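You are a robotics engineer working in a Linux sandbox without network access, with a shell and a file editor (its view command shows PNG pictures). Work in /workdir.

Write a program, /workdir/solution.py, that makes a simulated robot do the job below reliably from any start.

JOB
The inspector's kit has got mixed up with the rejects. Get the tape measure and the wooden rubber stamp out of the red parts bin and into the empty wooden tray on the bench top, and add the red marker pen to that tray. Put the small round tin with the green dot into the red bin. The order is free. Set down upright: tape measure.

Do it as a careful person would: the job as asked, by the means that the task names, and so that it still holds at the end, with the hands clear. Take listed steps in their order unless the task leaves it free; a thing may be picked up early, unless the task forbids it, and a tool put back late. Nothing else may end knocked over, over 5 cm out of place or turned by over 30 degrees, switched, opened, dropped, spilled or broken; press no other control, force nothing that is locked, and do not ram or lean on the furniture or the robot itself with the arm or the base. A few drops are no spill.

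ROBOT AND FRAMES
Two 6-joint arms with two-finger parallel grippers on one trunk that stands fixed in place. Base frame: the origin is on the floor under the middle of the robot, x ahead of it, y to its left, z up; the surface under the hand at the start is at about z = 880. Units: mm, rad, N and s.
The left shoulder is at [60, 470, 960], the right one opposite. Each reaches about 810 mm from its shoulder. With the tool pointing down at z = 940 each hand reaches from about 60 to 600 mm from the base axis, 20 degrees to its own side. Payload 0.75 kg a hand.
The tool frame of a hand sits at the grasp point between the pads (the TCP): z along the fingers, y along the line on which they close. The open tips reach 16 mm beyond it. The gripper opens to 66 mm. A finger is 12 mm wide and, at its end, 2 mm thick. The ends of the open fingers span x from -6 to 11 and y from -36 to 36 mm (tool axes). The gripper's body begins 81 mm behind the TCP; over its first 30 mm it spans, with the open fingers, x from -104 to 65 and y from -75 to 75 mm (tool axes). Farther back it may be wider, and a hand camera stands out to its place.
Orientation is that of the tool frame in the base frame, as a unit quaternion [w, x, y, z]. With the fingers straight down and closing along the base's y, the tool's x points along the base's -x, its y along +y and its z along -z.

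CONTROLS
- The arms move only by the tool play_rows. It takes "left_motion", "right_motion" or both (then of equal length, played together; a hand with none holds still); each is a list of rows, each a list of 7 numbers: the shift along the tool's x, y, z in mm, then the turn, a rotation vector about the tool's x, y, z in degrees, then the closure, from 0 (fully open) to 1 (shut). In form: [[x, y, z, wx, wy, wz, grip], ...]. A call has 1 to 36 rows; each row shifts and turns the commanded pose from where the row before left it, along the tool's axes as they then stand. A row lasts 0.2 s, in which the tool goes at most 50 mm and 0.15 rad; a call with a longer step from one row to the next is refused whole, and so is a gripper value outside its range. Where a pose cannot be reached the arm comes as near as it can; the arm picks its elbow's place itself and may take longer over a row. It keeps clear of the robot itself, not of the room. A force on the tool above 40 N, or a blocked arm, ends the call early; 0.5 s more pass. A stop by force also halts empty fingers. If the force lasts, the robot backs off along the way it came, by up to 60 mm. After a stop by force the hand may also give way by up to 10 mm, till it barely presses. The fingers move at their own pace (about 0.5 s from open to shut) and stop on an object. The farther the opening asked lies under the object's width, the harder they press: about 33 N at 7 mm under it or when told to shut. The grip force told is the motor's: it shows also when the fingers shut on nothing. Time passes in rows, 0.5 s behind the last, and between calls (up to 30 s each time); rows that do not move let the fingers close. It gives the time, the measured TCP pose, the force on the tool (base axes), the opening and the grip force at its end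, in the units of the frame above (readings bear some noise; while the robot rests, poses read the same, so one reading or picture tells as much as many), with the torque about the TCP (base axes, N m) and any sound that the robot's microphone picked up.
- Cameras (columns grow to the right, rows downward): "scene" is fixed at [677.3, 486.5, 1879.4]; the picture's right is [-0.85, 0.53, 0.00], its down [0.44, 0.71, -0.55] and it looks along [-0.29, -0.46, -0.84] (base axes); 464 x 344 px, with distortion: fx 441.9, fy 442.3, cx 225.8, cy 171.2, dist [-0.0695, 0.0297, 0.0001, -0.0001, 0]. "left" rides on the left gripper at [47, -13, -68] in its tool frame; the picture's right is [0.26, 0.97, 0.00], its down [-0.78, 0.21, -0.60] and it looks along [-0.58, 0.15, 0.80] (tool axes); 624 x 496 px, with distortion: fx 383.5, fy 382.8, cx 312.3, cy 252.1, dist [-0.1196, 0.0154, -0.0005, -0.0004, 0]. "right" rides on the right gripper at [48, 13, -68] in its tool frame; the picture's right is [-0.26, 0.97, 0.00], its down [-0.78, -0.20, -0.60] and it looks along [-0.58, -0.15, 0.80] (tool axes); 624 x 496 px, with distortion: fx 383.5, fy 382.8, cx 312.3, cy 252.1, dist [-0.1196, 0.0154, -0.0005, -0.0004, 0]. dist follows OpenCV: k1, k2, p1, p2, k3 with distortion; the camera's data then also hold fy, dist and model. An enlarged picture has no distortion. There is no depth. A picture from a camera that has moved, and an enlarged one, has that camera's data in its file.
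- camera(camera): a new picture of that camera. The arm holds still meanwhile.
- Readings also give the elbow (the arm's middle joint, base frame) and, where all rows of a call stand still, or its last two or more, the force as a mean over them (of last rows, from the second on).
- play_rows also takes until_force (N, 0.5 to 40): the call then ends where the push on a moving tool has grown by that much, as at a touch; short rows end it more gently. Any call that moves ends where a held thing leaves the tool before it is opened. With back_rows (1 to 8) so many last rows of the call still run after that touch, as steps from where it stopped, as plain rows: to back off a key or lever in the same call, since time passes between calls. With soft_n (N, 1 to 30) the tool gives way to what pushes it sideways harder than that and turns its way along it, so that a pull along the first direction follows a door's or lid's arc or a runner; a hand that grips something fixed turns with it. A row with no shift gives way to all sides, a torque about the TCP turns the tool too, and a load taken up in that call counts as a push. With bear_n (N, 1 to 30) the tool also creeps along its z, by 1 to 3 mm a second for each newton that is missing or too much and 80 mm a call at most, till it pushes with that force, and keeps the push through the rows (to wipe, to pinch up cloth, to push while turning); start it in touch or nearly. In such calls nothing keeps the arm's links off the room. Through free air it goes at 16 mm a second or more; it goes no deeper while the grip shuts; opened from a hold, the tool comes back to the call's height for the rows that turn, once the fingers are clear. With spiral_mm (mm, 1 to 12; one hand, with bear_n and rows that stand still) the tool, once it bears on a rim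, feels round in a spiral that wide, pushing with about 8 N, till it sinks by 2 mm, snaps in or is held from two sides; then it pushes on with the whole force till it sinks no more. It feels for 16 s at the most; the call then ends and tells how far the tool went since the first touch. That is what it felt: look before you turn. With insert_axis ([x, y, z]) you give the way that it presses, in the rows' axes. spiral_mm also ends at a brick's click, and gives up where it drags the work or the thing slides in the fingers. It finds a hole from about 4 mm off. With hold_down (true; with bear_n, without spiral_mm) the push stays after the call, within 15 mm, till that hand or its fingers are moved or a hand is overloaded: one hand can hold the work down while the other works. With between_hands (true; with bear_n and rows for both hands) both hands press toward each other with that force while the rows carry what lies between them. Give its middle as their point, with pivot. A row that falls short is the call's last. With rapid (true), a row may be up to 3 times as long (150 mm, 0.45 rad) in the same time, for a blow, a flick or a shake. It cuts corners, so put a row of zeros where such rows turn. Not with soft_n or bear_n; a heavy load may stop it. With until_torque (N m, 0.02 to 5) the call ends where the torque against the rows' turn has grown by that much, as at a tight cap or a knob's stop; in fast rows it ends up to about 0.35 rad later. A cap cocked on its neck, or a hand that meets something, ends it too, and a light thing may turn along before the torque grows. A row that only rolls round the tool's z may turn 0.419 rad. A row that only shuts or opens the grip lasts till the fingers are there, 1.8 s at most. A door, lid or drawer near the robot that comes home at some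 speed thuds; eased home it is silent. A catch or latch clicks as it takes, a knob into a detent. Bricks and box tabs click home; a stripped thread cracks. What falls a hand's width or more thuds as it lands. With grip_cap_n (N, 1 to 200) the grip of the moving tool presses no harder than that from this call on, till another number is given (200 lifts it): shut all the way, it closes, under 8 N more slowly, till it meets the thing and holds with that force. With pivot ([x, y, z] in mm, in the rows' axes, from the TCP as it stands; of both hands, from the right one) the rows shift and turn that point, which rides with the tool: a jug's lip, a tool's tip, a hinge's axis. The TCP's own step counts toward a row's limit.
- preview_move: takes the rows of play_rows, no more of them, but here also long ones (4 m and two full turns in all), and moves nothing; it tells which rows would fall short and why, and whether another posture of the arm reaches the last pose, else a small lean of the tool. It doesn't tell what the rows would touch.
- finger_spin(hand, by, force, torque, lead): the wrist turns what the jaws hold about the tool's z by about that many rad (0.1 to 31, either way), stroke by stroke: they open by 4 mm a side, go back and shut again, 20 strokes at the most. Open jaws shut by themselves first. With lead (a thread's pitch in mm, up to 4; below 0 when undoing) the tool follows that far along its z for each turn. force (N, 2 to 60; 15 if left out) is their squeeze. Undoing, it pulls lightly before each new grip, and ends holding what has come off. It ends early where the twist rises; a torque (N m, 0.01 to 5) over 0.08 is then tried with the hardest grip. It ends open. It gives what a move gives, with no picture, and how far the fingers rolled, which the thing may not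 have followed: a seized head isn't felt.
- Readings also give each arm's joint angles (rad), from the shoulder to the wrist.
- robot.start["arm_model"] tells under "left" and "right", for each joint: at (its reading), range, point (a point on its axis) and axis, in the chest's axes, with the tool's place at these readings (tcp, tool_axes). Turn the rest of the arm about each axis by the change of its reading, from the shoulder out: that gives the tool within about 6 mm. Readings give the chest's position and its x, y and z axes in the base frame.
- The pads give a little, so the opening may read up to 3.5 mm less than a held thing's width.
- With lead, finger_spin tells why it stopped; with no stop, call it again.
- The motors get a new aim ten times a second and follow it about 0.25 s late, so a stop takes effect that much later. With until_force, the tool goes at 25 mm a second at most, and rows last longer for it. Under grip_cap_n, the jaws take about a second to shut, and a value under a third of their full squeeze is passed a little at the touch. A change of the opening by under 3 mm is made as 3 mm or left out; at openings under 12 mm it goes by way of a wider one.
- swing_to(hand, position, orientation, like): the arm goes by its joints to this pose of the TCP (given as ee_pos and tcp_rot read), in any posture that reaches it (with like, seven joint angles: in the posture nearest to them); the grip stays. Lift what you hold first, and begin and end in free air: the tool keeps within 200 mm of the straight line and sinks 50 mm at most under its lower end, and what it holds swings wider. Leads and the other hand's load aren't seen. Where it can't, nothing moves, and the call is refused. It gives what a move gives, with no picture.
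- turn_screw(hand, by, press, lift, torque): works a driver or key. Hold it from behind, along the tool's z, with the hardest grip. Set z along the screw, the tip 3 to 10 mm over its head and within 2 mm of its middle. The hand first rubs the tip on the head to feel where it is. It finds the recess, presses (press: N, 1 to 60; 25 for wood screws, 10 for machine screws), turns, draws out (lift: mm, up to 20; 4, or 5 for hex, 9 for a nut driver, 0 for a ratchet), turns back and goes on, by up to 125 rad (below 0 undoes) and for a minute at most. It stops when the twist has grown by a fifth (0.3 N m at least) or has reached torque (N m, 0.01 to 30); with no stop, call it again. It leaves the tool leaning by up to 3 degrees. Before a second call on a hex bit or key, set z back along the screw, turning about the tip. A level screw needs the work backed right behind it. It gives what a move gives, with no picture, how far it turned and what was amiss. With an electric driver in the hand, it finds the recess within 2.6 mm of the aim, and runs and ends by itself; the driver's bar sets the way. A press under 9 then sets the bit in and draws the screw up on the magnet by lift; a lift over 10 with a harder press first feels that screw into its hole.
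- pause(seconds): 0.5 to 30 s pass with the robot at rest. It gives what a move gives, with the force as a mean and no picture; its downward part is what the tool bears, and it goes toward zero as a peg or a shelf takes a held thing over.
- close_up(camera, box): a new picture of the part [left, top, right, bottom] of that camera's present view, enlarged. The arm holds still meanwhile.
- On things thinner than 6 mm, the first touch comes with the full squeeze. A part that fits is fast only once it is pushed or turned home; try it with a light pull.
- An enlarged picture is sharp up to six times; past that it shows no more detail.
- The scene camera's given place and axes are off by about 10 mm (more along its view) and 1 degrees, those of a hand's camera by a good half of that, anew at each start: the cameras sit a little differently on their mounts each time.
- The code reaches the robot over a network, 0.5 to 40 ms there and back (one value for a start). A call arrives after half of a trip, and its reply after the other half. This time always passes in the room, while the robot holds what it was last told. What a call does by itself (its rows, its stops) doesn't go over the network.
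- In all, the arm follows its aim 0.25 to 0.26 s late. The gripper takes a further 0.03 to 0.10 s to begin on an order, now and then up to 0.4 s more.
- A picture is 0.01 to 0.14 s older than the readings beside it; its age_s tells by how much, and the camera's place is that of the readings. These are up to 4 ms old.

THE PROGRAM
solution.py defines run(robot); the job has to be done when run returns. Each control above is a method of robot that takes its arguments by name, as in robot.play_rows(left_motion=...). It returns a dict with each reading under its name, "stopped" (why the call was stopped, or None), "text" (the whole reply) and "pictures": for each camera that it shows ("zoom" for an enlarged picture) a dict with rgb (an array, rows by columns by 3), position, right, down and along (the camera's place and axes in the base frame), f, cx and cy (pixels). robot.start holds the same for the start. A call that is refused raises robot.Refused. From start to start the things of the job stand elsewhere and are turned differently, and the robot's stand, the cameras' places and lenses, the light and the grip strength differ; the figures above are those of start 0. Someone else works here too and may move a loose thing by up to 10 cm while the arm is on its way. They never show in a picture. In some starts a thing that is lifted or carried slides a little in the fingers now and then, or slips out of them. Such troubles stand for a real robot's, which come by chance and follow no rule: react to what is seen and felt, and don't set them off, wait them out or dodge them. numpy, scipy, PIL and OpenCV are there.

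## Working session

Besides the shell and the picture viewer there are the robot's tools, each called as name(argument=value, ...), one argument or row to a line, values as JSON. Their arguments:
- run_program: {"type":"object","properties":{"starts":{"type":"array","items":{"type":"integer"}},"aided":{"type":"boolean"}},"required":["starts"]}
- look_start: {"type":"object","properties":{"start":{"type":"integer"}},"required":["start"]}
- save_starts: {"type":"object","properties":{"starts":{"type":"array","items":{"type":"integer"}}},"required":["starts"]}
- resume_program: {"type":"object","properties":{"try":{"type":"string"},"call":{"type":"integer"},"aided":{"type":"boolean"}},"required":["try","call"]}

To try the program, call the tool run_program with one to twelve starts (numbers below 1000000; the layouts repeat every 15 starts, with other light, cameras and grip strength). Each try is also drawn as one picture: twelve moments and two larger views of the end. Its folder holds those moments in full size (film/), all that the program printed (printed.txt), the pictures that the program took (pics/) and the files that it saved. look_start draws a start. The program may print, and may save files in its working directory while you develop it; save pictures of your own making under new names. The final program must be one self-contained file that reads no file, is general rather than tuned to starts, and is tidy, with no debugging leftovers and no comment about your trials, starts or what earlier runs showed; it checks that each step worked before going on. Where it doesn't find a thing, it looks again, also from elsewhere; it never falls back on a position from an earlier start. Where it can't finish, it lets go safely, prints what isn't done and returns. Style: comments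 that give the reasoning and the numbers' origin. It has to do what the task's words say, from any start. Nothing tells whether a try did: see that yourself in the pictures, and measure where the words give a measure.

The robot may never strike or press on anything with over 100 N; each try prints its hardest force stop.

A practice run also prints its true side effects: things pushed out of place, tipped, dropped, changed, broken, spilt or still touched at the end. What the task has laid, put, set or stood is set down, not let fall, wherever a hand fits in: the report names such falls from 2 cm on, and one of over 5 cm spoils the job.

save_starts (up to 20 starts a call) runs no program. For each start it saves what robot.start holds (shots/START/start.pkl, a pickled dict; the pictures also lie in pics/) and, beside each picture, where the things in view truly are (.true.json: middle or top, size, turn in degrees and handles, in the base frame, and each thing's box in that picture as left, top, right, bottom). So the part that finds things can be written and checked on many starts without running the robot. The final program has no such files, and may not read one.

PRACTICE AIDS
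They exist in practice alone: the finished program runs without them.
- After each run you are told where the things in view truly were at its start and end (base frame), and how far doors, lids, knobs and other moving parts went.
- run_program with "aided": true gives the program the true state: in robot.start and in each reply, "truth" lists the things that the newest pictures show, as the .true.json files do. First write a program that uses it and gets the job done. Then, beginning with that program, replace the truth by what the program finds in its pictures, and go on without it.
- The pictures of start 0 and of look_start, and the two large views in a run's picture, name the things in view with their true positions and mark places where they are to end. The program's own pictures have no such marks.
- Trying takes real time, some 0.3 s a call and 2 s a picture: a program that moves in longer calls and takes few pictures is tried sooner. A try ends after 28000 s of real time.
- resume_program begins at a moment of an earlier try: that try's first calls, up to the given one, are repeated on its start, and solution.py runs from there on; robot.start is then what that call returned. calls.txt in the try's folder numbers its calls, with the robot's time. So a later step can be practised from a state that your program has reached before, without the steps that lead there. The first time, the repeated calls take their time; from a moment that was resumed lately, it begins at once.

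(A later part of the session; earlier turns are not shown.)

```bash
cd /workdir; cat src/10_head* src/20_models* src/30_view*
```

```text
"""Sort the inspector's kit: tape measure, stamp and marker into the tray, tin into the bin.

The arms read their own pose some degrees off and the cameras sit loosely, so the program
first calibrates itself: each hand camera against its own fingers, and each arm against the
outlines of the bin and the tray. Things are found by fitting their shapes to colour maps.
Every pick and set-down is planned with a model of the hand, checked by a picture and by the
finger gap, and planned anew from fresh pictures whenever the scene is not as expected.

Units are mm, rad and N; poses are 4 x 4 matrices in the base frame.
"""
from collections import Counter, namedtuple
from copy import copy
from functools import cached_property, reduce
from itertools import permutations

import cv2
import numpy as np
from scipy.spatial import ConvexHull
from scipy.spatial.transform import Rotation

BENCH_Z = 880.0  # given with the job; what is left of it goes into each arm's calibration
HANDS = ("left", "right")


# ---------------------------------------------------------------------------------- geometry

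def rot(vector):
    return Rotation.from_rotvec(vector).as_matrix()


def rotvec(matrix):
    return Rotation.from_matrix(matrix).as_rotvec()


def about(axis, angle):
    """Turn(s) about the x (0), y (1) or z (2) axis."""
    i, j = (axis + 1) % 3, (axis + 2) % 3
    turn = np.zeros(np.shape(angle) + (3, 3))
    turn[..., axis, axis] = 1
    turn[..., i, i] = turn[..., j, j] = np.cos(angle)
    turn[..., j, i] = np.sin(angle)
    turn[..., i, j] = -np.sin(angle)
    return turn


def pose(turn=np.eye(3), place=(0, 0, 0)):
    """Pose(s) from turn(s) and place(s), which are broadcast against each other."""
    result = np.zeros(np.broadcast_shapes(np.shape(turn)[:-2], np.shape(place)[:-1]) + (4, 4))
    result[..., :3, :3], result[..., :3, 3], result[..., 3, 3] = turn, place, 1
    return result


def flat_pose(x, y, z, yaw):
    return pose(about(2, yaw), np.stack(np.broadcast_arrays(x, y, z), -1))


def raised(poses, height):
    return flat_pose(0, 0, height, 0) @ poses


def apply(poses, points):
    return points @ np.swapaxes(poses[..., :3, :3], -1, -2) + poses[..., None, :3, 3]


def inv(poses):
    return np.linalg.inv(poses)


def yaw_of(poses):
    return np.arctan2(poses[..., 1, 0], poses[..., 0, 0])


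def distance(a, b):
    return np.linalg.norm(a[..., :3, 3] - b[..., :3, 3], axis=-1)


def angle_between(a, b):
    return np.linalg.norm(rotvec(a[:3, :3].T @ b[:3, :3]))


def combinations(*axes):
    """Every combination of the axes' values, as one flat array for each axis."""
    return [a.ravel() for a in np.meshgrid(*axes, indexing="ij")]


def ramp(value, low, high):
    return np.clip((value - low) / (high - low), 0, 1)


class Solid:
    """A convex body, with the colour that it shows in pictures."""

    def __init__(self, corners, colour=None):
        self.hull = ConvexHull(np.asarray(corners, float))
        self.corners = self.hull.points[self.hull.vertices]
        self.planes = np.unique(self.hull.equations.round(4), axis=0)
        self.colour = colour

    def gap(self, points):
        """Distance of points from the body: below 0 inside, on the safe side near edges."""
        return (points @ self.planes[:, :3].T + self.planes[:, 3]).max(-1)

    def skin(self, count):
        """Points spread evenly over the surface (steps of the plastic number's powers)."""
        faces = self.hull.points[self.hull.simplices]
        a, b = faces[:, 1] - faces[:, 0], faces[:, 2] - faces[:, 0]
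        area = np.cumsum(np.linalg.norm(np.cross(a, b), axis=1))
        k = np.arange(count) + 0.5
        i = np.searchsorted(area, k / count * area[-1])
        uv = k[:, None] * [0.7548777, 0.5698403] % 1
        uv = np.where(uv.sum(1, keepdims=True) > 1, 1 - uv, uv)
        return faces[i, 0] + uv[:, :1] * a[i] + uv[:, 1:] * b[i]

    def shell(self, spacing):
        """Corners and surface points, about that far apart."""
        return np.vstack([self.corners, self.skin(int(self.hull.area / spacing ** 2))])


def box(xs, ys, zs):
    return np.stack(combinations(xs, ys, zs), 1)


def circle(radius, count=16):
    angle = np.arange(count) * 2 * np.pi / count
    return radius * np.c_[np.cos(angle), np.sin(angle)]


def lathe(*profile):
    """Corners of a body turned about z, from (radius, z) pairs."""
    return np.array([[x, y, z] for radius, z in profile for x, y in circle(radius)])


def slab(outline, ys):
    """Corners of an outline in the x-z plane, drawn out along y."""
    return np.array([[x, y, z] for x, z in outline for y in ys])


# ------------------------------------------------------------------------------------ shapes
# All sizes were measured in calibrated pictures. A thing's frame lies in the middle of its
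# foot, with x along its length.

def bin_shape():
    """235 x 150 x 125, 3 mm walls that taper downward, the front (-x) cut down to 71."""
    def corner(sx, sy, z, degrees, inset=0.0):
        half_x, half_y = 112.7 + 5.0 * z / 125, 72.2 + 3.1 * z / 125
        a = np.radians(degrees)
        return [sx * (half_x - 5 + (5 - inset) * np.cos(a)),
                sy * (half_y - 5 + (5 - inset) * np.sin(a)), z]

    both, arc = (-1, 1), (0, 45, 90)
    walls = [[corner(sx, sy, z, a) for sx in both for sy in both for z in (3, 4) for a in arc],
             [corner(1, sy, z, a) for sy in both for z in (3, 125) for a in arc],
             [corner(-1, sy, z, a) for sy in both for z in (3, 71) for a in arc],
             box((104, 114), (-68, 68), (107, 119))]  # the lip inside the back wall
    for sy in both:
        walls.append([corner(sx, sy, z, 90, inset)
                      for sx in both for z in (3, 125) for inset in (0, 3)])
        walls.append([corner(-1, sy, z, a) for z in (3, 125) for a in arc]
                     + [[corner(-1, sy, z, 0)[0], sy * 63, z] for z in (3, 125)])
    return [Solid(wall, "red") for wall in walls]


def tray_shape():
    """249 x 145 x 27; the floor reaches up to the tops of the thin ribs that cross it."""
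    x, y = 124.6, 72.7
    walls = [box((-x, x), (-y, y), (0, FLOORS["tray"]))]
    for s in (-1, 1):
        walls += [box((s * 118, s * x), (-y, y), (0, 27.3)),
                  box((-x, x), (s * 68, s * y), (0, 27.3))]
    return [Solid(wall, "wood") for wall in walls]


def rod(radius, start, end):
    return lathe((radius, start), (radius, end))[:, [2, 0, 1]] + [0, 0, 9]


FLOORS = {"bin": 4.0, "tray": 9.0}  # what things stand on, above the bench
INSIDE = {"bin": (110.0, 69.0), "tray": (118.0, 68.0)}  # half length and width at the floor
TAPE_SIDE = np.vstack([circle(33.5) + [-2, 33.5], [[-22, 0], [35, 0], [35, 30]]])
SHAPES = {
    "bin": bin_shape(),
    "tray": tray_shape(),
    "tape": [Solid(slab(TAPE_SIDE, (-16, 16)), "case"),
             Solid(slab(circle(24) + [-2, 33.5], (-17.5, -16)), "face"),
             Solid(slab(circle(24) + [-2, 33.5], (16, 17.5)), "face"),
             Solid(slab([(15, 64), (17, 66), (28, 56), (26, 54)], (-6, 6)), "face")],
    "stamp": [Solid(lathe((13.3, 52), (13.3, 69), (5, 78)), "knob"),
              Solid(lathe((6, 22), (6, 52)), "knob"),
              Solid(box((-31, 31), (-15, 15), (0, 22)), "block")],
    "pen": [Solid(rod(9, 20.5, 67.5), "cap"), Solid(rod(8.5, -61, 20.5), "barrel"),
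            Solid(rod(8, -67.5, -61), "cap")],
    "tin": [Solid(lathe((7.7, 13.8), (7.7, 14)), "dot"),
            Solid(lathe((26, 0), (26, 14)), "metal")],
}
CORNERS = {name: np.vstack([solid.corners for solid in shape]) for name, shape in SHAPES.items()}
MIDDLES = {name: (corners.min(0) + corners.max(0)) / 2 for name, corners in CORNERS.items()}
SHELLS = {name: np.vstack([solid.shell(9) for solid in shape]) for name, shape in SHAPES.items()}
# The ways in which a thing can come to rest after a fall, besides standing on its foot.
FALLEN = {"tape": [about(0, np.pi / 2), about(0, -np.pi / 2)],
          "stamp": [about(0, np.pi / 2), about(1, 1.88)]}  # on the block's side; on its end
# The equipment along the back of the bench, as keep-out boxes in the frame of the bin.
EQUIPMENT = [Solid(box((111, 450), (50, 600), (0, 190))),  # green can, scale
             Solid(box((205, 450), (-470, -270), (0, 340))),  # metal frame
             Solid(box((150, 450), (-900, 50), (0, 45)))]  # filled trays
BENCH_FRONT = -170.0  # in that frame too
LANDMARKS = ("bin", "tray")
LABELS = {"tape": "tape measure", "stamp": "rubber stamp", "pen": "marker pen", "tin": "tin"}

# The hand in the tool frame. The fingers were fitted to their outlines in the hand cameras,
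# the rest was measured in close-ups of the scene camera.
FULL_GAP = 66.0
PAD = np.array([4.0, 0.0, 11.0])  # the middle between the pads, 5 mm behind the tips
HAND_BODY = np.vstack([Solid(corners).shell(9) for corners in (
    box((-20, 20), (-75, 75), (-105, -81)),  # rail
    box((-35, 35), (-45, 45), (-106, -102)),  # plate behind the rail
    box((41, 65), (-22, 22), (-91, -69)),  # hand camera, on either side of the middle
    slab([(-22, -87), (-34, -87), (-110, -122), (-68, -142), (-22, -135)], (-21, 21)),  # bracket
    slab([(-101, -98), (-110, -122), (-72, -140), (-63, -116)], (-21, 21)),  # the block on it
    box((-35, 35), (-35, 35), (-230, -106)),  # motor and wrist
)])


def finger_corners(gap, root):
    """Both fingers, as wedges from the tips back to z = root: x from, x to, y from, y to."""
    tip = np.array([-0.8, 8.95, 0.15, 1.63])
    back = tip + (np.array([-17.2, 18.3, 4.6, 22.0]) - tip) * (16 - root) / 46
    return [np.vstack([box(e[:2], side * (gap / 2 + e[2:]), [z])
                       for e, z in ((tip, 16), (back, root))]) for side in (-1, 1)]


def root_corners(gap):
    """Both fingers from z = -30 back to the rail."""
    root = np.vstack([box((-17, 18), (4, 22), [-30]), box((-28, 28), (4, 24), [-58]),
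                      box((-22, 22), (4, 24), [-81])]) + [0, gap / 2, 0]
    return [root * [1, side, 1] for side in (-1, 1)]


FINGER = np.vstack([Solid(both[1]).shell(7) for both in (finger_corners(0, -30), root_corners(0))])


def finger_points(gap):
    finger = FINGER + [0, gap / 2, 0]
    return np.vstack([finger, finger * [1, -1, 1]])


def hand_points(gap):
    return np.vstack([HAND_BODY, finger_points(gap)])


# -------------------------------------------------------------------------------- kinematics
# Link lengths and ranges are those of robot.start["arm_model"]. The joints are: waist,
# shoulder, elbow, forearm roll, wrist pitch, wrist roll. The left arm's turns are mirrored.

MIRROR = {"left": -1.0, "right": 1.0}
SHOULDER = {"left": np.array([60.0, 470.0, 960.0]), "right": np.array([60.0, -470.0, 960.0])}
UPPER_ARM, FOREARM, HAND_LENGTH = np.array([60.0, 0.0, 300.0]), 300.0, 199.7
# Stretched, the wrist is 606 from the shoulder; the rest is left for making up the arm's sag.
WRIST_REACH = 594.0
MAX_PITCH, MAX_ROLL = 2.12, 2.93  # the ranges, less room for joint offsets and friction
MIN_PITCH = 0.4  # nearer to a straight wrist, its two roll joints swing about


def forward(hand, q):
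    s = MIRROR[hand]
    waist = about(2, s * q[0])
    forearm = waist @ about(1, q[1] + q[2])
    tool = forearm @ about(2, s * q[3]) @ about(1, q[4]) @ about(2, s * q[5])
    return pose(tool, SHOULDER[hand] + waist @ about(1, q[1]) @ UPPER_ARM
                + FOREARM * forearm[:, 2] + HAND_LENGTH * tool[:, 2])


def inverse(hand, tools):
    """Elbow-up joint angles for tool pose(s), and the wrist's distance from the shoulder."""
    s, upper = MIRROR[hand], np.linalg.norm(UPPER_ARM)
    bend = np.arctan2(UPPER_ARM[0], UPPER_ARM[2])
    wrist = tools[..., :3, 3] - HAND_LENGTH * tools[..., :3, 2] - SHOULDER[hand]
    reach = np.linalg.norm(wrist, axis=-1)
    d = np.clip(reach, 50, upper + FOREARM - 0.01)
    waist = np.arctan2(wrist[..., 1], wrist[..., 0])
    shoulder = (np.arccos(wrist[..., 2] / reach) - bend
                - np.arccos((upper ** 2 + d ** 2 - FOREARM ** 2) / (2 * upper * d)))
    elbow = bend + np.arccos((d ** 2 - upper ** 2 - FOREARM ** 2) / (2 * upper * FOREARM))
    m = np.swapaxes(about(2, waist) @ about(1, shoulder + elbow), -1, -2) @ tools[..., :3, :3]
    return np.stack([s * waist, shoulder, elbow, s * np.arctan2(m[..., 1, 2], m[..., 0, 2]),
                     np.arccos(np.clip(m[..., 2, 2], -1, 1)),
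                     s * np.arctan2(m[..., 2, 1], -m[..., 2, 0])], -1), reach


def reachable(hand, tools):
    q, reach = inverse(hand, tools)
    return ((reach < WRIST_REACH) & (q[..., 4] > MIN_PITCH) & (q[..., 4] < MAX_PITCH)
            & (np.abs(q[..., 5]) < MAX_ROLL))


def pointing_down(place, yaw, lean=0.0):
    """Tool pose(s) with the hand camera looking toward yaw and the fingers leaning that way."""
    return pose(about(2, yaw) @ about(1, np.pi - np.asarray(lean)), place)


def within_reach(hand, tool):
    """The pose, with the fingers leaned away from the shoulder as far as reaching it takes."""
    out = tool[:2, 3] - SHOULDER[hand][:2]
    step = rot(np.array([out[1], -out[0], 0]) / np.linalg.norm(out) * 0.01)
    tool = tool.copy()
    for _ in range(80):
        q, reach = inverse(hand, tool)
        if reach < WRIST_REACH + 1 and q[4] < MAX_PITCH + 0.02:
            break
        tool[:3, :3] = step @ tool[:3, :3]
    return tool


def with_roll(hand, tool, roll):
    """The pose, turned about its own z so that the wrist's roll joint stands at roll."""
    return tool @ pose(about(2, MIRROR[hand] * (roll - inverse(hand, tool)[0][5])))


def shaft(hand, tool, height, step=15.0):
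    """Poses from tool straight up, which keep its turn for as long as the arm can."""
    return [within_reach(hand, raised(tool, h))
            for h in np.linspace(0, height, int(height / step) + 2)]


def path_between(hand, start, end, step=25.0):
    """Poses after start on a straight line to end. The roll goes by its joint, which cannot
    pass half a turn, and 0.12 rad a pose leaves room under a row's limit of 0.15."""
    rolls = inverse(hand, np.array([start, end]))[0][:, 5]
    axis = np.cross(start[:3, 2], end[:3, 2])
    swing = axis / (np.linalg.norm(axis) + 1e-9) * np.arccos(min(start[:3, 2] @ end[:3, 2], 1))
    count = int(max(distance(start, end) / step,
                    (abs(rolls[1] - rolls[0]) + np.linalg.norm(swing)) / 0.12)) + 1
    path = []
    for t in np.linspace(0, 1, count + 1)[1:]:
        tool = pose(rot(t * swing) @ start[:3, :3], (1 - t) * start[:3, 3] + t * end[:3, 3])
        path.append(with_roll(hand, within_reach(hand, tool), (1 - t) * rolls[0] + t * rolls[1]))
    return path


# ---------------------------------------------------------------------------------- pictures

class View:
    """One picture, undistorted and white-balanced, with its camera's pose and colour maps."""

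    def __init__(self, picture, grey=None):
        axes = np.stack([picture["right"], picture["down"], picture["along"]], 1)
        self.camera = pose(Rotation.from_matrix(axes).as_matrix(), picture["position"])
        self.f, self.centre = picture["f"], np.array([picture["cx"], picture["cy"]], float)
        rgb = picture["rgb"]
        height, width = rgb.shape[:2]
        self.valid = np.ones((height, width), bool)
        if picture.get("dist") is not None:
            border = int(0.07 * width)  # room for the corners that the lens has pulled in
            lens = np.array([[self.f, 0, self.centre[0]],
                             [0, picture["fy"], self.centre[1]], [0, 0, 1]])
            self.centre += border
            ideal = np.array([[self.f, 0, self.centre[0]], [0, self.f, self.centre[1]], [0, 0, 1]])
            x, y = cv2.initUndistortRectifyMap(
                lens, np.array(picture["dist"], float), None, ideal,
                (width + 2 * border, height + 2 * border), cv2.CV_32FC1)
            rgb = cv2.remap(rgb, x, y, cv2.INTER_LINEAR, borderMode=cv2.BORDER_REPLICATE)
            self.valid = (x > 1) & (y > 1) & (x < width - 2) & (y < height - 2)
        self.free = self.valid  # pixels that the hand's own fingers do not cover
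        self.covered = np.zeros_like(self.valid)  # pixels that the hand's load may cover
        rgb = cv2.GaussianBlur(rgb.astype(np.float32), (0, 0), 0.8)
        self.grey = self.bench_grey(rgb) if grey is None else grey
        self.rgb = (rgb * (140 / self.grey)).astype(np.float32)
        self.maps = self.colour_maps()
        self.to_edge = self.edge_distance()

    def bench_grey(self, rgb):
        """The colour of the grey bench, which is the brighter half of what has little colour."""
        pixels = rgb[self.valid][::7]
        tint = np.linalg.norm(np.diff(np.log(pixels + 4), axis=1), axis=1)
        pixels = pixels[(tint < 0.25) & (pixels[:, 1] > 50)]
        return np.median(pixels[pixels[:, 1] >= np.percentile(pixels[:, 1], 40)], axis=0)

    def colour_maps(self):
        """How much each pixel is of each colour, 0 to 1. The hand's shadow takes up to two thirds
        of the light, so hues are ratios of channels, and darkness comes in grades. The limits lie
        between the values measured on the things and on their grounds."""
        log = np.log(self.rgb + 3)
        rg, gb = log[..., 0] - log[..., 1], log[..., 1] - log[..., 2]
        value = self.rgb.max(2)
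        lit = ramp(value, 12, 24)
        wood = ramp(gb, 0.12, 0.3) * ramp(rg, 0.04, 0.13) * ramp(gb - 0.6 * rg, -0.03, 0.1) * lit
        return {
            "red": ramp(rg - 0.9 * np.maximum(gb, 0), 0.08, 0.35) * lit,
            "wood": wood,
            "blue": ramp(-gb, 0.15, 0.35) * ramp(rg + gb, 0.45, 0.2) * ramp(self.rgb[..., 2], 18, 30),
            "green": ramp(-rg, 0.05, 0.15) * ramp(gb, -0.02, 0.05) * lit,
            "plain": np.minimum(ramp(np.hypot(rg, gb), 0.45, 0.25), 1 - wood),
            "dark": ramp(value, 115, 25),
        }

    def edge_distance(self):
        """Pixels to the nearest sharp edge. Things have such edges, shadows have none; the
        scale of brightness is one on which the grain is about even."""
        level = cv2.GaussianBlur(400 * np.log(self.rgb / 35 + 1), (0, 0), 1)
        slopes = [cv2.Sobel(level, cv2.CV_32F, *order).astype(np.int16) for order in ((1, 0), (0, 1))]
        return cv2.distanceTransform(~cv2.Canny(*slopes, 55, 85, L2gradient=True), cv2.DIST_L2, 3)

    def in_camera(self, points):
        return (points - self.camera[:3, 3]) @ self.camera[:3, :3]

    def project(self, points):
        local = self.in_camera(points)
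        return local[..., :2] / np.maximum(local[..., 2:], 1) * self.f + self.centre

    def at_height(self, pixel, z):
        ray = self.camera[:3, :3] @ np.r_[(pixel - self.centre) / self.f, 1]
        return self.camera[:3, 3] + ray * (z - self.camera[2, 3]) / min(ray[2], -1e-3)

    def sample(self, image, pixels):
        """The image's values at an array of places; 0 outside the picture."""
        if pixels.size == 0:
            return np.zeros(pixels.shape[:-1], np.float32)
        rows = pixels.reshape(len(pixels), -1, 2).astype(np.float32)
        values = cv2.remap(np.asarray(image, np.float32), rows, None, cv2.INTER_LINEAR)
        return values.reshape(pixels.shape[:-1])

    def silhouette(self, corners, near=12.0):
        """The corners that outline a convex body, after cutting it off just before the lens."""
        depth = self.in_camera(corners)[:, 2]
        front = depth > near
        if not front.any():
            return None
        i, j = np.nonzero(front[:, None] & ~front)
        share = ((depth[i] - near) / (depth[i] - depth[j]))[:, None]
        corners = np.vstack([corners[front], corners[i] + share * (corners[j] - corners[i])])
        order = cv2.convexHull(self.project(corners).astype(np.float32), returnPoints=False)
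        return corners[order[:, 0]]

    def mask(self, bodies, grow=0):
        mask = np.zeros(self.valid.shape, np.uint8)
        for rim in map(self.silhouette, bodies):
            if rim is not None:
                cv2.fillPoly(mask, [np.round(self.project(rim) * 8).astype(np.int32)], 1, shift=3)
        return cv2.dilate(mask, np.ones((2 * grow + 1,) * 2, np.uint8)) > 0

    def depth_of(self, solids, frame):
        """For each pixel, how far along the view the solids begin."""
        depth = np.full(self.valid.shape, 1e4, np.float32)
        eye = inv(frame) @ self.camera
        for solid in solids:
            v, u = np.nonzero(self.mask([apply(frame, solid.corners)]))
            height = solid.planes[:, :3] @ eye[:3, 3] + solid.planes[:, 3]
            facing = height > 0
            if len(u) and facing.any():
                rays = np.c_[(np.c_[u, v] - self.centre) / self.f, np.ones(len(u))]
                slope = rays @ (solid.planes[facing, :3] @ eye[:3, :3]).T
                entry = (height[facing] / np.maximum(-slope, 1e-6)).max(1)
                farthest = self.in_camera(apply(frame, solid.corners))[:, 2].max()
                depth[v, u] = np.minimum(depth[v, u], np.minimum(entry, farthest))
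        return depth

    def outline(self, bodies, spacing=7):
        """Points on the joint outline of convex bodies, and its outward normals in pixels."""
        points, normals = [np.zeros((0, 3))], [np.zeros((0, 2))]
        for rim in map(self.silhouette, bodies):
            if rim is None:
                continue
            pixels, depth = self.project(rim), self.in_camera(rim)[:, 2]
            sides = np.roll(pixels, -1, 0) - pixels
            lengths = np.linalg.norm(sides, axis=1)
            starts = np.r_[0, np.cumsum(lengths)]
            along = np.arange(spacing / 2, starts[-1], max(spacing, starts[-1] / 2000))
            i = np.searchsorted(starts, along, "right") - 1
            j = (i + 1) % len(rim)
            t = (along - starts[i]) / lengths[i]
            t = t * depth[i] / (t * depth[i] + (1 - t) * depth[j])  # even in the picture
            points.append(rim[i] + t[:, None] * (rim[j] - rim[i]))
            normals.append(sides[i][:, ::-1] * [1, -1] / lengths[i, None])
        points, normals = np.vstack(points), np.vstack(normals)
        pixels = self.project(points)
        keep = ((self.sample(self.free, pixels) > 0.9)
                & (self.sample(self.mask(bodies), pixels + 2.5 * normals) < 0.1))
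        return points[keep], normals[keep]

    def match(self, bodies, inside, outside, level, reach):
        """Pairs points of the bodies' outline with the step from inside to outside that lies
        within reach pixels of each. The step's exact place is where level falls fastest."""
        points, normals = self.outline(bodies)
        pixels = self.project(points)
        shifts = np.arange(-reach, reach + 1)

        def along(image, offsets):
            return self.sample(image, pixels[:, None] + offsets[..., None] * normals[:, None])

        def fall(image):  # mean of the 4 pixels before each shift less that of the 4 behind
            line = along(image, np.arange(-reach - 4, reach + 5)[None])
            return sum(line[:, k:k + len(shifts)] * np.sign(4 - k) / 4 for k in range(9))

        strength = np.minimum(fall(inside), -fall(outside))
        best = np.argmax(strength * (1 - 0.4 * (shifts / reach) ** 2), axis=1)
        offset, fine = shifts[best].astype(float), np.arange(-3, 3.1, 0.5)
        for _ in range(2):
            drop = np.maximum(-np.diff(along(level, offset[:, None] + fine), axis=1), 0) ** 2
            offset += np.clip(drop @ (fine[1:] - 0.25) / (drop.sum(1) + 1e-6), -1.5, 1.5)
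        good = strength[np.arange(len(best)), best] > 0.4
        return points[good], normals[good], (pixels + offset[:, None] * normals)[good]


def robust_fit(misfit, x, prior, information, scale):
    """Gauss-Newton steps on misfits in pixels, with Cauchy weights and a Gaussian prior.
    Neighbouring outline points share their errors, so each counts as if 3 pixels unsure.
    Returns the estimate and its information matrix."""
    for _ in range(3):
        error = misfit(x)
        jacobian = np.stack([(misfit(x + 1e-4 * unit) - error) / 1e-4
                             for unit in np.eye(len(x))], 1)
        weighted = jacobian.T / (1 + (error / scale) ** 2) / max(3, scale) ** 2
        total = information + weighted @ jacobian
        x = x - np.linalg.solve(total, weighted @ error + information @ (x - prior))
    return x, total


def fit_mount(view, mount, gap):
    """The hand camera's true pose in the tool frame, from the outline of the black fingers."""
    x, black = np.zeros(6), ramp(view.rgb.max(2), 85, 25)
    information = np.diag(np.array([7, 4, 7, 0.007, 0.007, 0.007]) ** -2.0)

    def misfit(x):
        view.camera = pose(rot(x[3:]) @ mount[:3, :3], mount[:3, 3] + x[:3])
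        return ((view.project(points) - found) * normals).sum(1)

    view.camera = mount
    for reach in (70, 60, 50, 40, 25, 15, 8, 4):
        matched = view.match(finger_corners(gap, -30), black * view.valid,
                             (1 - black) * view.valid, -view.rgb[..., 1], reach)
        points, normals, found = (a[matched[0][:, 2] > -22] for a in matched)  # not the cut end
        x, _ = robust_fit(misfit, x, np.zeros(6), information, max(reach / 5, 0.7))
        misfit(x)
    return view.camera
```

```bash
cd /workdir; cat src/35_find* src/40_world*
```

```text
# ----------------------------------------------------------------------------- finding things

Verdict = namedtuple("Verdict", "score frame quality share")
NOTHING = Verdict(-np.inf, None, 0, 0)
# Qualities (up to 3): empty places stay under the first, look-alikes under the second.
PLAUSIBLE = 0.5
CONVINCING = {"bin": 1.0, "tray": 1.0, "tape": 1.15, "stamp": 0.8, "pen": 1.0, "tin": 0.7}


def bodies_of(name, frame):
    return [apply(frame, solid.corners) for solid in SHAPES[name]]


def middle_of(name, frame):
    return apply(frame, MIDDLES[name][None])[0]


def evidence_for(view, name, poses, anchor):
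    """For each of the thing's colours, how far each pixel speaks for (up to 1) or against (down
    to -1) such a part being there. What the known ground shows anyway says nothing for it."""
    m = view.maps
    if name in LANDMARKS:
        return {SHAPES[name][0].colour: 2 * m[SHAPES[name][0].colour] - 1}
    others = {other: view.mask(bodies_of(other, frame), 2)
              for other, frame in poses.items() if other != name}
    nowhere = np.zeros_like(view.valid)
    in_bin, in_tray = others.pop("bin", nowhere), others.pop("tray", nowhere)
    contained = in_bin | in_tray
    bench = view.mask([apply(anchor, box((BENCH_FRONT, 150), (-800, 500), [0]))])
    bench &= ~view.mask([apply(anchor, EQUIPMENT[0].corners)])
    taken = np.any([~(contained | bench), *others.values()], axis=0)
    plain, blue = m["plain"], m["blue"]
    dark = m["dark"] * (1 - 0.4 * np.maximum(m["red"], m["wood"]))  # not just ground in shadow
    foreign = np.where(contained, 2 * plain - 1, plain - 1)  # grey says nothing on the bench
    case = 2 * np.max([dark, blue, plain * contained], axis=0) - 1
    evidence = {
        "case": case - blue / 2,
        "face": case / 2 + blue,
        "knob": 2 * np.maximum(dark, 0.7 * plain * contained) - 1 - 2 * blue,
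        "block": np.minimum(2 * np.maximum(m["wood"], plain * in_bin) - 1, ~in_tray | in_bin),
        "cap": np.minimum(2 * m["red"] - 1, ~in_bin),
        "barrel": foreign + (1 - 2 * dark) * plain / 4,
        "dot": 2 * m["green"] - 1,
        "metal": foreign - m["green"],
    }
    return {solid.colour: np.clip(evidence[solid.colour], -1, ~taken) for solid in SHAPES[name]}


def blobs(view, evidence, part, count=3):
    """Pixels where a patch of the part's size stands out, best first. They are looked for on a
    plan of the bench in 3 mm cells, where that size is the same everywhere."""
    x, y = np.meshgrid(np.arange(150, 600, 3.0), np.arange(-620, 620, 3.0))
    points = np.stack([x, y, np.full(x.shape, BENCH_Z + part.corners[:, 2].mean())], -1)
    pixels = view.project(points)
    plan = view.sample(np.maximum(evidence, 0) * view.free, pixels)
    size = np.sort(np.ptp(part.corners, axis=0))[1] / 3
    contrast = cv2.GaussianBlur(plan, (0, 0), size / 4) - cv2.GaussianBlur(plan, (0, 0), size)
    peaks = (contrast > 0.1) & (contrast == cv2.dilate(contrast, np.ones((int(size) + 9,) * 2)))
    return pixels[peaks][np.argsort(-contrast[peaks])[:count]]


class Matcher:
    """Scores poses of a thing by painting its parts over the evidence in a window that reaches
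    span mm beyond the given poses. The window has 200 cells along its longer side at the most."""

    def __init__(self, view, name, evidence, frames, span, hidden):
        self.view, self.name = view, name
        self.splits = np.cumsum([len(solid.corners) for solid in SHAPES[name]])[:-1]
        self.labels = [3 + list(evidence).index(solid.colour) for solid in SHAPES[name]]
        pixels = view.project(apply(np.array(frames), CORNERS[name])).reshape(-1, 2)
        per_mm = view.f / max(view.in_camera(middle_of(name, frames[0]))[2], 60)
        margin, size = span * per_mm + 10, np.array(view.valid.shape[::-1])
        self.origin = np.clip(pixels.min(0) - margin, -size / 2, size)
        extent = np.clip(pixels.max(0) + margin, self.origin + 20, 1.5 * size) - self.origin
        self.scale = min(200 / extent.max(), 1.5)
        self.shape = tuple((extent[::-1] * self.scale).astype(int))
        # Layer 0 is unpainted. Layer 1 is a halo round the thing, where its main colour must end.
        # Layer 2 is its outline, which must lie on an edge within the shapes' error of 1.5 mm.
        # Layers 3 and 4 are its main and its second colour.
        main, second = [*evidence.values(), 0 * view.to_edge][:2]
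        on_edge = np.exp(-(view.to_edge / (0.7 + 0.8 * per_mm + 0.7 / self.scale)) ** 2)
        layers = np.array([
            cv2.warpAffine((layer * (view.free & ~hidden)).astype(np.float32),
                           np.c_[np.eye(2), -self.origin] * self.scale, self.shape[::-1]).ravel()
            for layer in (1, -np.maximum(main, 0), 2 * on_edge - 1, main, second)])
        self.seen, self.layers = layers[0], layers

    def paint(self, frame):
        """The cells that the thing covers in a pose, and the layer that each of them shows."""
        points = apply(frame, CORNERS[self.name])
        depths = np.split(self.view.in_camera(points)[:, 2], self.splits)
        rims = []
        for part, depth in zip(np.split(points, self.splits), depths):
            part = part if depth.min() > 12 else self.view.silhouette(part)
            pixels = -np.ones((1, 2)) * 999 if part is None else self.view.project(part)
            rims.append(cv2.convexHull(((pixels - self.origin) * self.scale * 8).astype(np.int32)))
        label = np.zeros(self.shape, np.uint8)
        cv2.polylines(label, rims, True, 1, thickness=10, shift=3)
        cv2.polylines(label, rims, True, 2, thickness=2, shift=3)
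        for k in np.argsort([-depth.mean() for depth in depths]):
            cv2.fillConvexPoly(label, rims[k], self.labels[k], shift=3)
        cells = np.flatnonzero(label)
        return cells, label.ravel()[cells]

    def score(self, frame):
        """The evidence for a pose. Each layer counts by its mean, so that a large shadow does
        not outweigh a small coloured part; only parts that are very small count less."""
        cells, labels = self.paint(frame)
        sums, sizes = np.bincount(labels, self.layers[labels, cells], 5), np.bincount(labels, None, 5)
        sizes[3:] += sizes[3:].sum() // 8
        return sums / (sizes + 1) @ (0, 0.3, 0.5, 1, 0.7)

    def climb(self, frame, moves, step):
        """The best pose that is reached by the moves, each a function of pose and step."""
        best = self.score(frame)
        for _ in range(8):
            before = best
            for move in moves:
                for tried in (move(frame, step), move(frame, -step)):
                    score = self.score(tried)
                    if score > best:
                        frame, best = tried, score
                        break
            if best == before:
                break
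        return best, frame

    def search(self, frames, moves, step, finest=0.5):
        """Climbs from the best few poses in ever finer steps, dropping half of them each time."""
        frames = sorted(frames, key=self.score)[-8:]
        while step >= finest:
            climbed = sorted((self.climb(frame, moves, step) for frame in frames),
                             key=lambda result: -result[0])
            frames, step = [frame for _, frame in climbed[:(len(climbed) + 1) // 2]], step / 2
        return self.judge(frames[0])

    def judge(self, frame):
        """Whether the evidence bears a pose out, and what share of the thing is in sight. The
        limits lie between the means found at the things' places and those at empty places."""
        cells, labels = self.paint(frame)
        sums, seen, sizes = (np.bincount(labels, weights, 5) for weights in (
            self.layers[labels, cells], self.seen[cells], None))
        edges, main, second = sums[2:] / (seen[2:] + 1)
        self.means = np.array([0, edges, main, second, seen[3] / (sizes[3] + 1)])
        # The containers and the tin's dot are told by their colour alone.
        quality = 2 * main if self.name in (*LANDMARKS, "tin") else edges + main + second
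        quality *= main > -0.15 and second > -0.35
        share = min(seen[3:].sum() / (sizes[3:].sum() + 1), 1.5 * seen[3] / (sizes[3] + 1))
        return Verdict(self.score(frame), frame, quality, share)


# ------------------------------------------------------------------------------- world model

# An arm's errors: six joint offsets, the base's shift, the tool's shift and turn. Their spreads
# were measured against the bin and tray; the drift lets the fit follow what this model omits.
ARM_SPREAD = np.repeat([0.012, 0.04, 3.0, 0.7, 0.005], 3)
DRIFT = np.r_[np.tile(np.repeat([0, 0, 0, 0.15, 0.0005], 3), 2), np.tile([0.3, 0.3, 0.002], 2)]
SLOTS = {"left": slice(0, 15), "right": slice(15, 30), "bin": slice(30, 33), "tray": slice(33, 36)}


def told_pose(readings, hand):
    w, x, y, z = readings[hand + "_tcp_rot"]
    return pose(Rotation.from_quat([x, y, z, w]).as_matrix(), readings[hand + "_ee_pos"])


class World:
    """A Kalman filter over the arms' errors and the landmarks, and the things' last poses."""

    def __init__(self):
        self.state = np.zeros(36)
        self.covariance = np.diag(np.r_[ARM_SPREAD, ARM_SPREAD, np.ones(6)] ** 2)
        self.poses = {}
        self.lost = {}  # the last poses of things that were then not seen there
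        self.bin_to_anchor = np.eye(4)
        self.told_mounts, self.mounts, self.greys = {}, {}, {}

    @property
    def last_poses(self):
        return {**self.lost, **self.poses}

    @property
    def anchor(self):
        """Where the bin stood at first, which places the bench's edge and the equipment."""
        return self.last_poses["bin"] @ self.bin_to_anchor if "bin" in self.last_poses else None

    def supposing(self, name, frame):
        """The world as it would be with a thing moved."""
        world = copy(self)
        world.poses = {**self.poses, name: frame}
        return world

    def lose(self, name):
        if name in self.poses:
            self.lost[name] = self.poses.pop(name)

    def settle(self, name, frame):
        """Sets a pose. What lies in a container goes along with it."""
        for other in LABELS:
            if other in self.poses and self.container_of(other, self.poses[other]) == name:
                self.poses[other] = frame @ inv(self.last_poses[name]) @ self.poses[other]
        self.poses[name] = frame
        self.lost.pop(name, None)

    def container_of(self, name, frame):
        """The container that the middle of a thing in this pose is over, if any."""
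        for container in LANDMARKS:
            if container in self.last_poses:
                local = middle_of(name, inv(self.last_poses[container]) @ frame)
                if (np.abs(local[:2]) < INSIDE[container]).all():
                    return container
        return None

    def share_inside(self, name, frame, container):
        """How much of a thing in this pose lies between the container's walls."""
        local = apply(inv(self.last_poses[container]) @ frame, SHELLS[name])
        return (np.abs(local[:, :2]) < np.add(INSIDE[container], 4)).all(1).mean()

    def is_possible(self, name, frame):
        """A dark gap between walls can look like a tall thing, but none stands across a wall."""
        return name not in ("tape", "stamp") or not any(
            0.1 < self.share_inside(name, frame, container) < 0.85
            for container in LANDMARKS if container in self.poses)

    def resting(self, name, frame):
        """The pose, moved up or down on to what lies under it."""
        if name in LANDMARKS:
            return frame
        floor = BENCH_Z + FLOORS.get(self.container_of(name, frame), 0)
        return raised(frame, floor - apply(frame, CORNERS[name])[:, 2].min())

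    # Calibration

    def true_tool(self, hand, told, state=None):
        error = (self.state if state is None else state)[SLOTS[hand]]
        return (pose(place=error[6:9]) @ forward(hand, inverse(hand, told)[0] + error[:6])
                @ pose(rot(error[12:]), error[9:12]))

    def told_tool(self, hand, true):
        error = self.state[SLOTS[hand]]
        bare = pose(place=-error[6:9]) @ true @ inv(pose(rot(error[12:]), error[9:12]))
        return forward(hand, inverse(hand, bare)[0] - error[:6])

    def camera(self, view, state=None):
        return self.true_tool(view.hand, view.told_tool, state) @ self.mounts[view.hand]

    def landmark(self, name, state):
        x, y, yaw = state[SLOTS[name]]
        return flat_pose(x, y, BENCH_Z, yaw)

    def observe(self, hand, picture, told_tool, gap, load):
        """Turns a hand camera's picture into a calibrated view, and learns from it. The load is
        the bodies that the hand holds, in the tool frame."""
        view = View(picture, self.greys.get(hand))
        told_mount = self.told_mounts.setdefault(hand, inv(told_tool) @ view.camera)
        view.hand, view.told_tool = hand, view.camera @ inv(told_mount)  # as the picture was taken
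        if hand not in self.mounts:
            self.mounts[hand], self.greys[hand] = fit_mount(view, told_mount, gap), view.grey
        view.camera = self.mounts[hand]
        view.free = view.valid & ~view.mask(finger_corners(gap, -55) + root_corners(gap), 4)
        view.covered = view.mask(load, 30)
        prior = self.state, self.covariance + np.diag(DRIFT ** 2)
        self.calibrate(view, *prior)
        for name in LANDMARKS:
            if name in self.poses and self.has_moved(view, name):
                self.lose(name)
        if not all(name in self.poses for name in LANDMARKS):
            self.state, self.covariance = prior
            view.camera = self.camera(view)
            self.find_landmarks(view)
            self.calibrate(view, self.state, self.covariance)
        return view

    def find_landmarks(self, view):
        """Enters the missing landmarks that the view shows, as about 25 mm and 0.1 rad unsure."""
        for name in LANDMARKS:
            frame = None if name in self.poses else self.find(view, name).frame
            if frame is not None:
                slot = SLOTS[name]
                self.state[slot] = [*frame[:2, 3], yaw_of(frame)]
                self.covariance[slot], self.covariance[:, slot] = 0, 0
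                self.covariance[slot, slot] = np.diag([25, 25, 0.1]) ** 2
                if name == "bin" and self.anchor is not None:
                    self.bin_to_anchor = inv(frame) @ self.anchor
                self.settle(name, frame)

    def has_moved(self, view, name):
        """Whether the landmark fits better elsewhere, by more than shadows can account for."""
        known = self.poses[name]
        matcher = self.matcher(view, name, [known], 110)
        there = matcher.judge(known)
        if there.share < 0.3:
            return False
        best = matcher.search([known], self.slides(name), 24, 6)
        return best.score > there.score + 0.25 and best.quality > there.quality + 0.15

    def spread(self, view, names):
        """How unsure it is, in pixels, where the landmarks show in the view."""
        def pixels(state):
            view.camera = self.camera(view, state)
            return np.concatenate([view.project(self.landmark(name, state)[:3, 3] + [0, 0, 30])
                                   for name in names])

        moved = np.array([pixels(self.state + column)
                          for column in np.linalg.cholesky(self.covariance).T * 0.01])
        return 100 * np.linalg.norm(moved - pixels(self.state), axis=0).max()

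    def calibrate(self, view, state, covariance):
        """Fits the state, from this prior, to the landmarks' outlines, from coarse to fine."""
        def misfit(state):
            view.camera = self.camera(view, state)
            return np.concatenate([
                ((view.project(apply(self.landmark(name, state), points)) - found) * normals).sum(1)
                for name, (points, normals, found) in matches.items()])

        def adopt(state, covariance):
            self.state, self.covariance = state, covariance
            view.camera = self.camera(view)
            for name in set(LANDMARKS) & set(self.poses):
                self.settle(name, self.landmark(name, state))

        adopt(state, covariance)
        names = [name for name in LANDMARKS if name in self.poses
                 and (view.mask(bodies_of(name, self.poses[name])) & view.free).sum() > 2000]
        if not names:
            return
        red, wood, rgb = view.maps["red"], view.maps["wood"], view.rgb
        clear = view.free & ~view.covered & ~view.mask(
            [body for name in LABELS if name in self.poses
             for body in bodies_of(name, self.poses[name])], 3)
        # Where the two overlap in the picture, the step between them is the nearer one's edge.
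        nearer = min(names, key=lambda name: distance(self.poses[name], view.camera))
        steps = {"bin": (red * clear, (1 - red) * (1 - wood * (nearer == "tray")) * clear,
                         rgb[..., 0] - rgb[..., 1]),
                 "tray": (wood * clear, (1 - wood) * (1 - red) * ramp(rgb.max(2), 35, 55) * clear,
                          rgb[..., 0] - rgb[..., 2])}
        widest = 4 + 3 * self.spread(view, names)
        for reach in [r for r in (60, 45, 30, 20, 13, 8, 5, 4) if r < 1.6 * widest]:
            view.camera, matches = self.camera(view), {}
            for name in names:
                points, normals, found = view.match(bodies_of(name, self.poses[name]),
                                                    *steps[name], reach)
                matches[name] = apply(inv(self.poses[name]), points), normals, found
            fitted, information = robust_fit(misfit, self.state, state, np.linalg.inv(covariance),
                                             max(reach / 5, 1.0))
            self.fit = misfit(fitted)
            adopt(fitted, np.linalg.inv(information))

    # Things

    def matcher(self, view, name, frames, span, evidence=None):
        """A matcher that leaves out the pixels where something else stands in front."""
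        hidden, depth = view.covered.copy(), view.in_camera(middle_of(name, frames[0]))[2]
        for other in set(self.poses) - {name}:
            walls = SHAPES[other][other in LANDMARKS:]  # a floor hides nothing
            hidden |= view.depth_of(walls, self.poses[other]) < depth + 100 * (
                name in LANDMARKS and other in LABELS)
        if name == "tray":  # the bin may not be known yet
            hidden |= view.maps["red"] > 0.5
        evidence = evidence or evidence_for(view, name, self.poses, self.anchor)
        return Matcher(view, name, evidence, frames, span, hidden)

    def slides(self, name):
        """The ways in which a resting thing can move: along x, along y, round its main part."""
        def shift(direction):
            return lambda frame, step: self.resting(name, pose(place=step * direction) @ frame)

        def turn(frame, step):
            pivot = pose(place=apply(frame, SHAPES[name][0].corners).mean(0))
            return self.resting(name, pivot @ flat_pose(0, 0, 0, step / 70) @ inv(pivot) @ frame)

        return [shift(np.array([1, 0, 0])), shift(np.array([0, 1, 0])), turn][:3 - (name == "tin")]

    def refine(self, view, name, frame, evidence=None):
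        """The verdict on the best pose near the given one. Nine to 27 seeds keep the search from
        sticking at the first edge that it meets."""
        seeds, step = [frame], 24 if name in LANDMARKS else 8
        for move in self.slides(name):
            seeds += [move(seed, way * step) for seed in seeds for way in (-1, 1)]
        verdict = self.matcher(view, name, [frame], 3 * step, evidence).search(
            seeds, self.slides(name), step / 2)
        return verdict if self.is_possible(name, verdict.frame) else verdict._replace(quality=0)

    def sight(self, view, name):
        """Updates a thing's pose from a view, and tells whether the view shows the thing.
        A thing whose place is in plain sight and empty counts as lost until it is found."""
        verdict = NOTHING
        if name in self.poses:
            known = self.poses[name]
            share = self.matcher(view, name, [known], 0).judge(known).share
            if share > 0.25:
                verdict = self.refine(view, name, known)
            if verdict.quality < PLAUSIBLE or verdict.share < 0.25:
                if share < 0.6:
                    return False
                verdict = NOTHING
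                self.lose(name)
        if verdict.quality < CONVINCING[name] and not view.covered.any():
            verdict = max(verdict, self.find(view, name), key=lambda verdict: verdict.score)
        if verdict is not NOTHING:
            self.settle(name, verdict.frame)
        return verdict is not NOTHING

    def candidates(self, view, name, stance, evidence):
        """The best rough poses in a stance, from where patches of the parts' colours are."""
        turns = pose(about(2, np.arange(1 if name == "tin" else 12) * np.pi / 6) @ stance)
        step, verdicts = 32 if name in LANDMARKS else 8, []
        for part in SHAPES[name][:1 if name in LANDMARKS else None]:
            for pixel in blobs(view, evidence[part.colour], part):
                frames = []
                for frame in turns:
                    frame = self.resting(name, raised(frame, BENCH_Z))
                    centre = apply(frame, part.corners).mean(0)
                    shift = view.at_height(pixel, centre[2]) - centre
                    frames.append(self.resting(name, pose(place=shift) @ frame))
                verdicts.append(self.matcher(view, name, frames, 3 * step, evidence).search(
                    frames, self.slides(name), step, step / 2))
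        verdicts = [verdict for verdict in verdicts if self.is_possible(name, verdict.frame)]
        return [verdict.frame for verdict in sorted(verdicts, key=lambda v: -v.score)[:3]]

    def find(self, view, name):
        """The verdict on the thing's pose, if it shows anywhere on the bench in this view. That
        takes better evidence than keeping track of it, and more still if it is to have fallen."""
        evidence, verdicts = evidence_for(view, name, self.poses, self.anchor), [NOTHING]
        for k, stance in enumerate([np.eye(3)] + FALLEN.get(name, []) * (name in self.last_poses)):
            for frame in self.candidates(view, name, stance, evidence):
                verdict = self.refine(view, name, frame, evidence)
                if verdict.share > 0.6:
                    verdicts.append(verdict._replace(score=verdict.score - 0.15 * (k > 0)))
        best = max(verdicts, key=lambda verdict: verdict.score)
        self.best = best
        return best if best.quality > CONVINCING[name] else NOTHING
```

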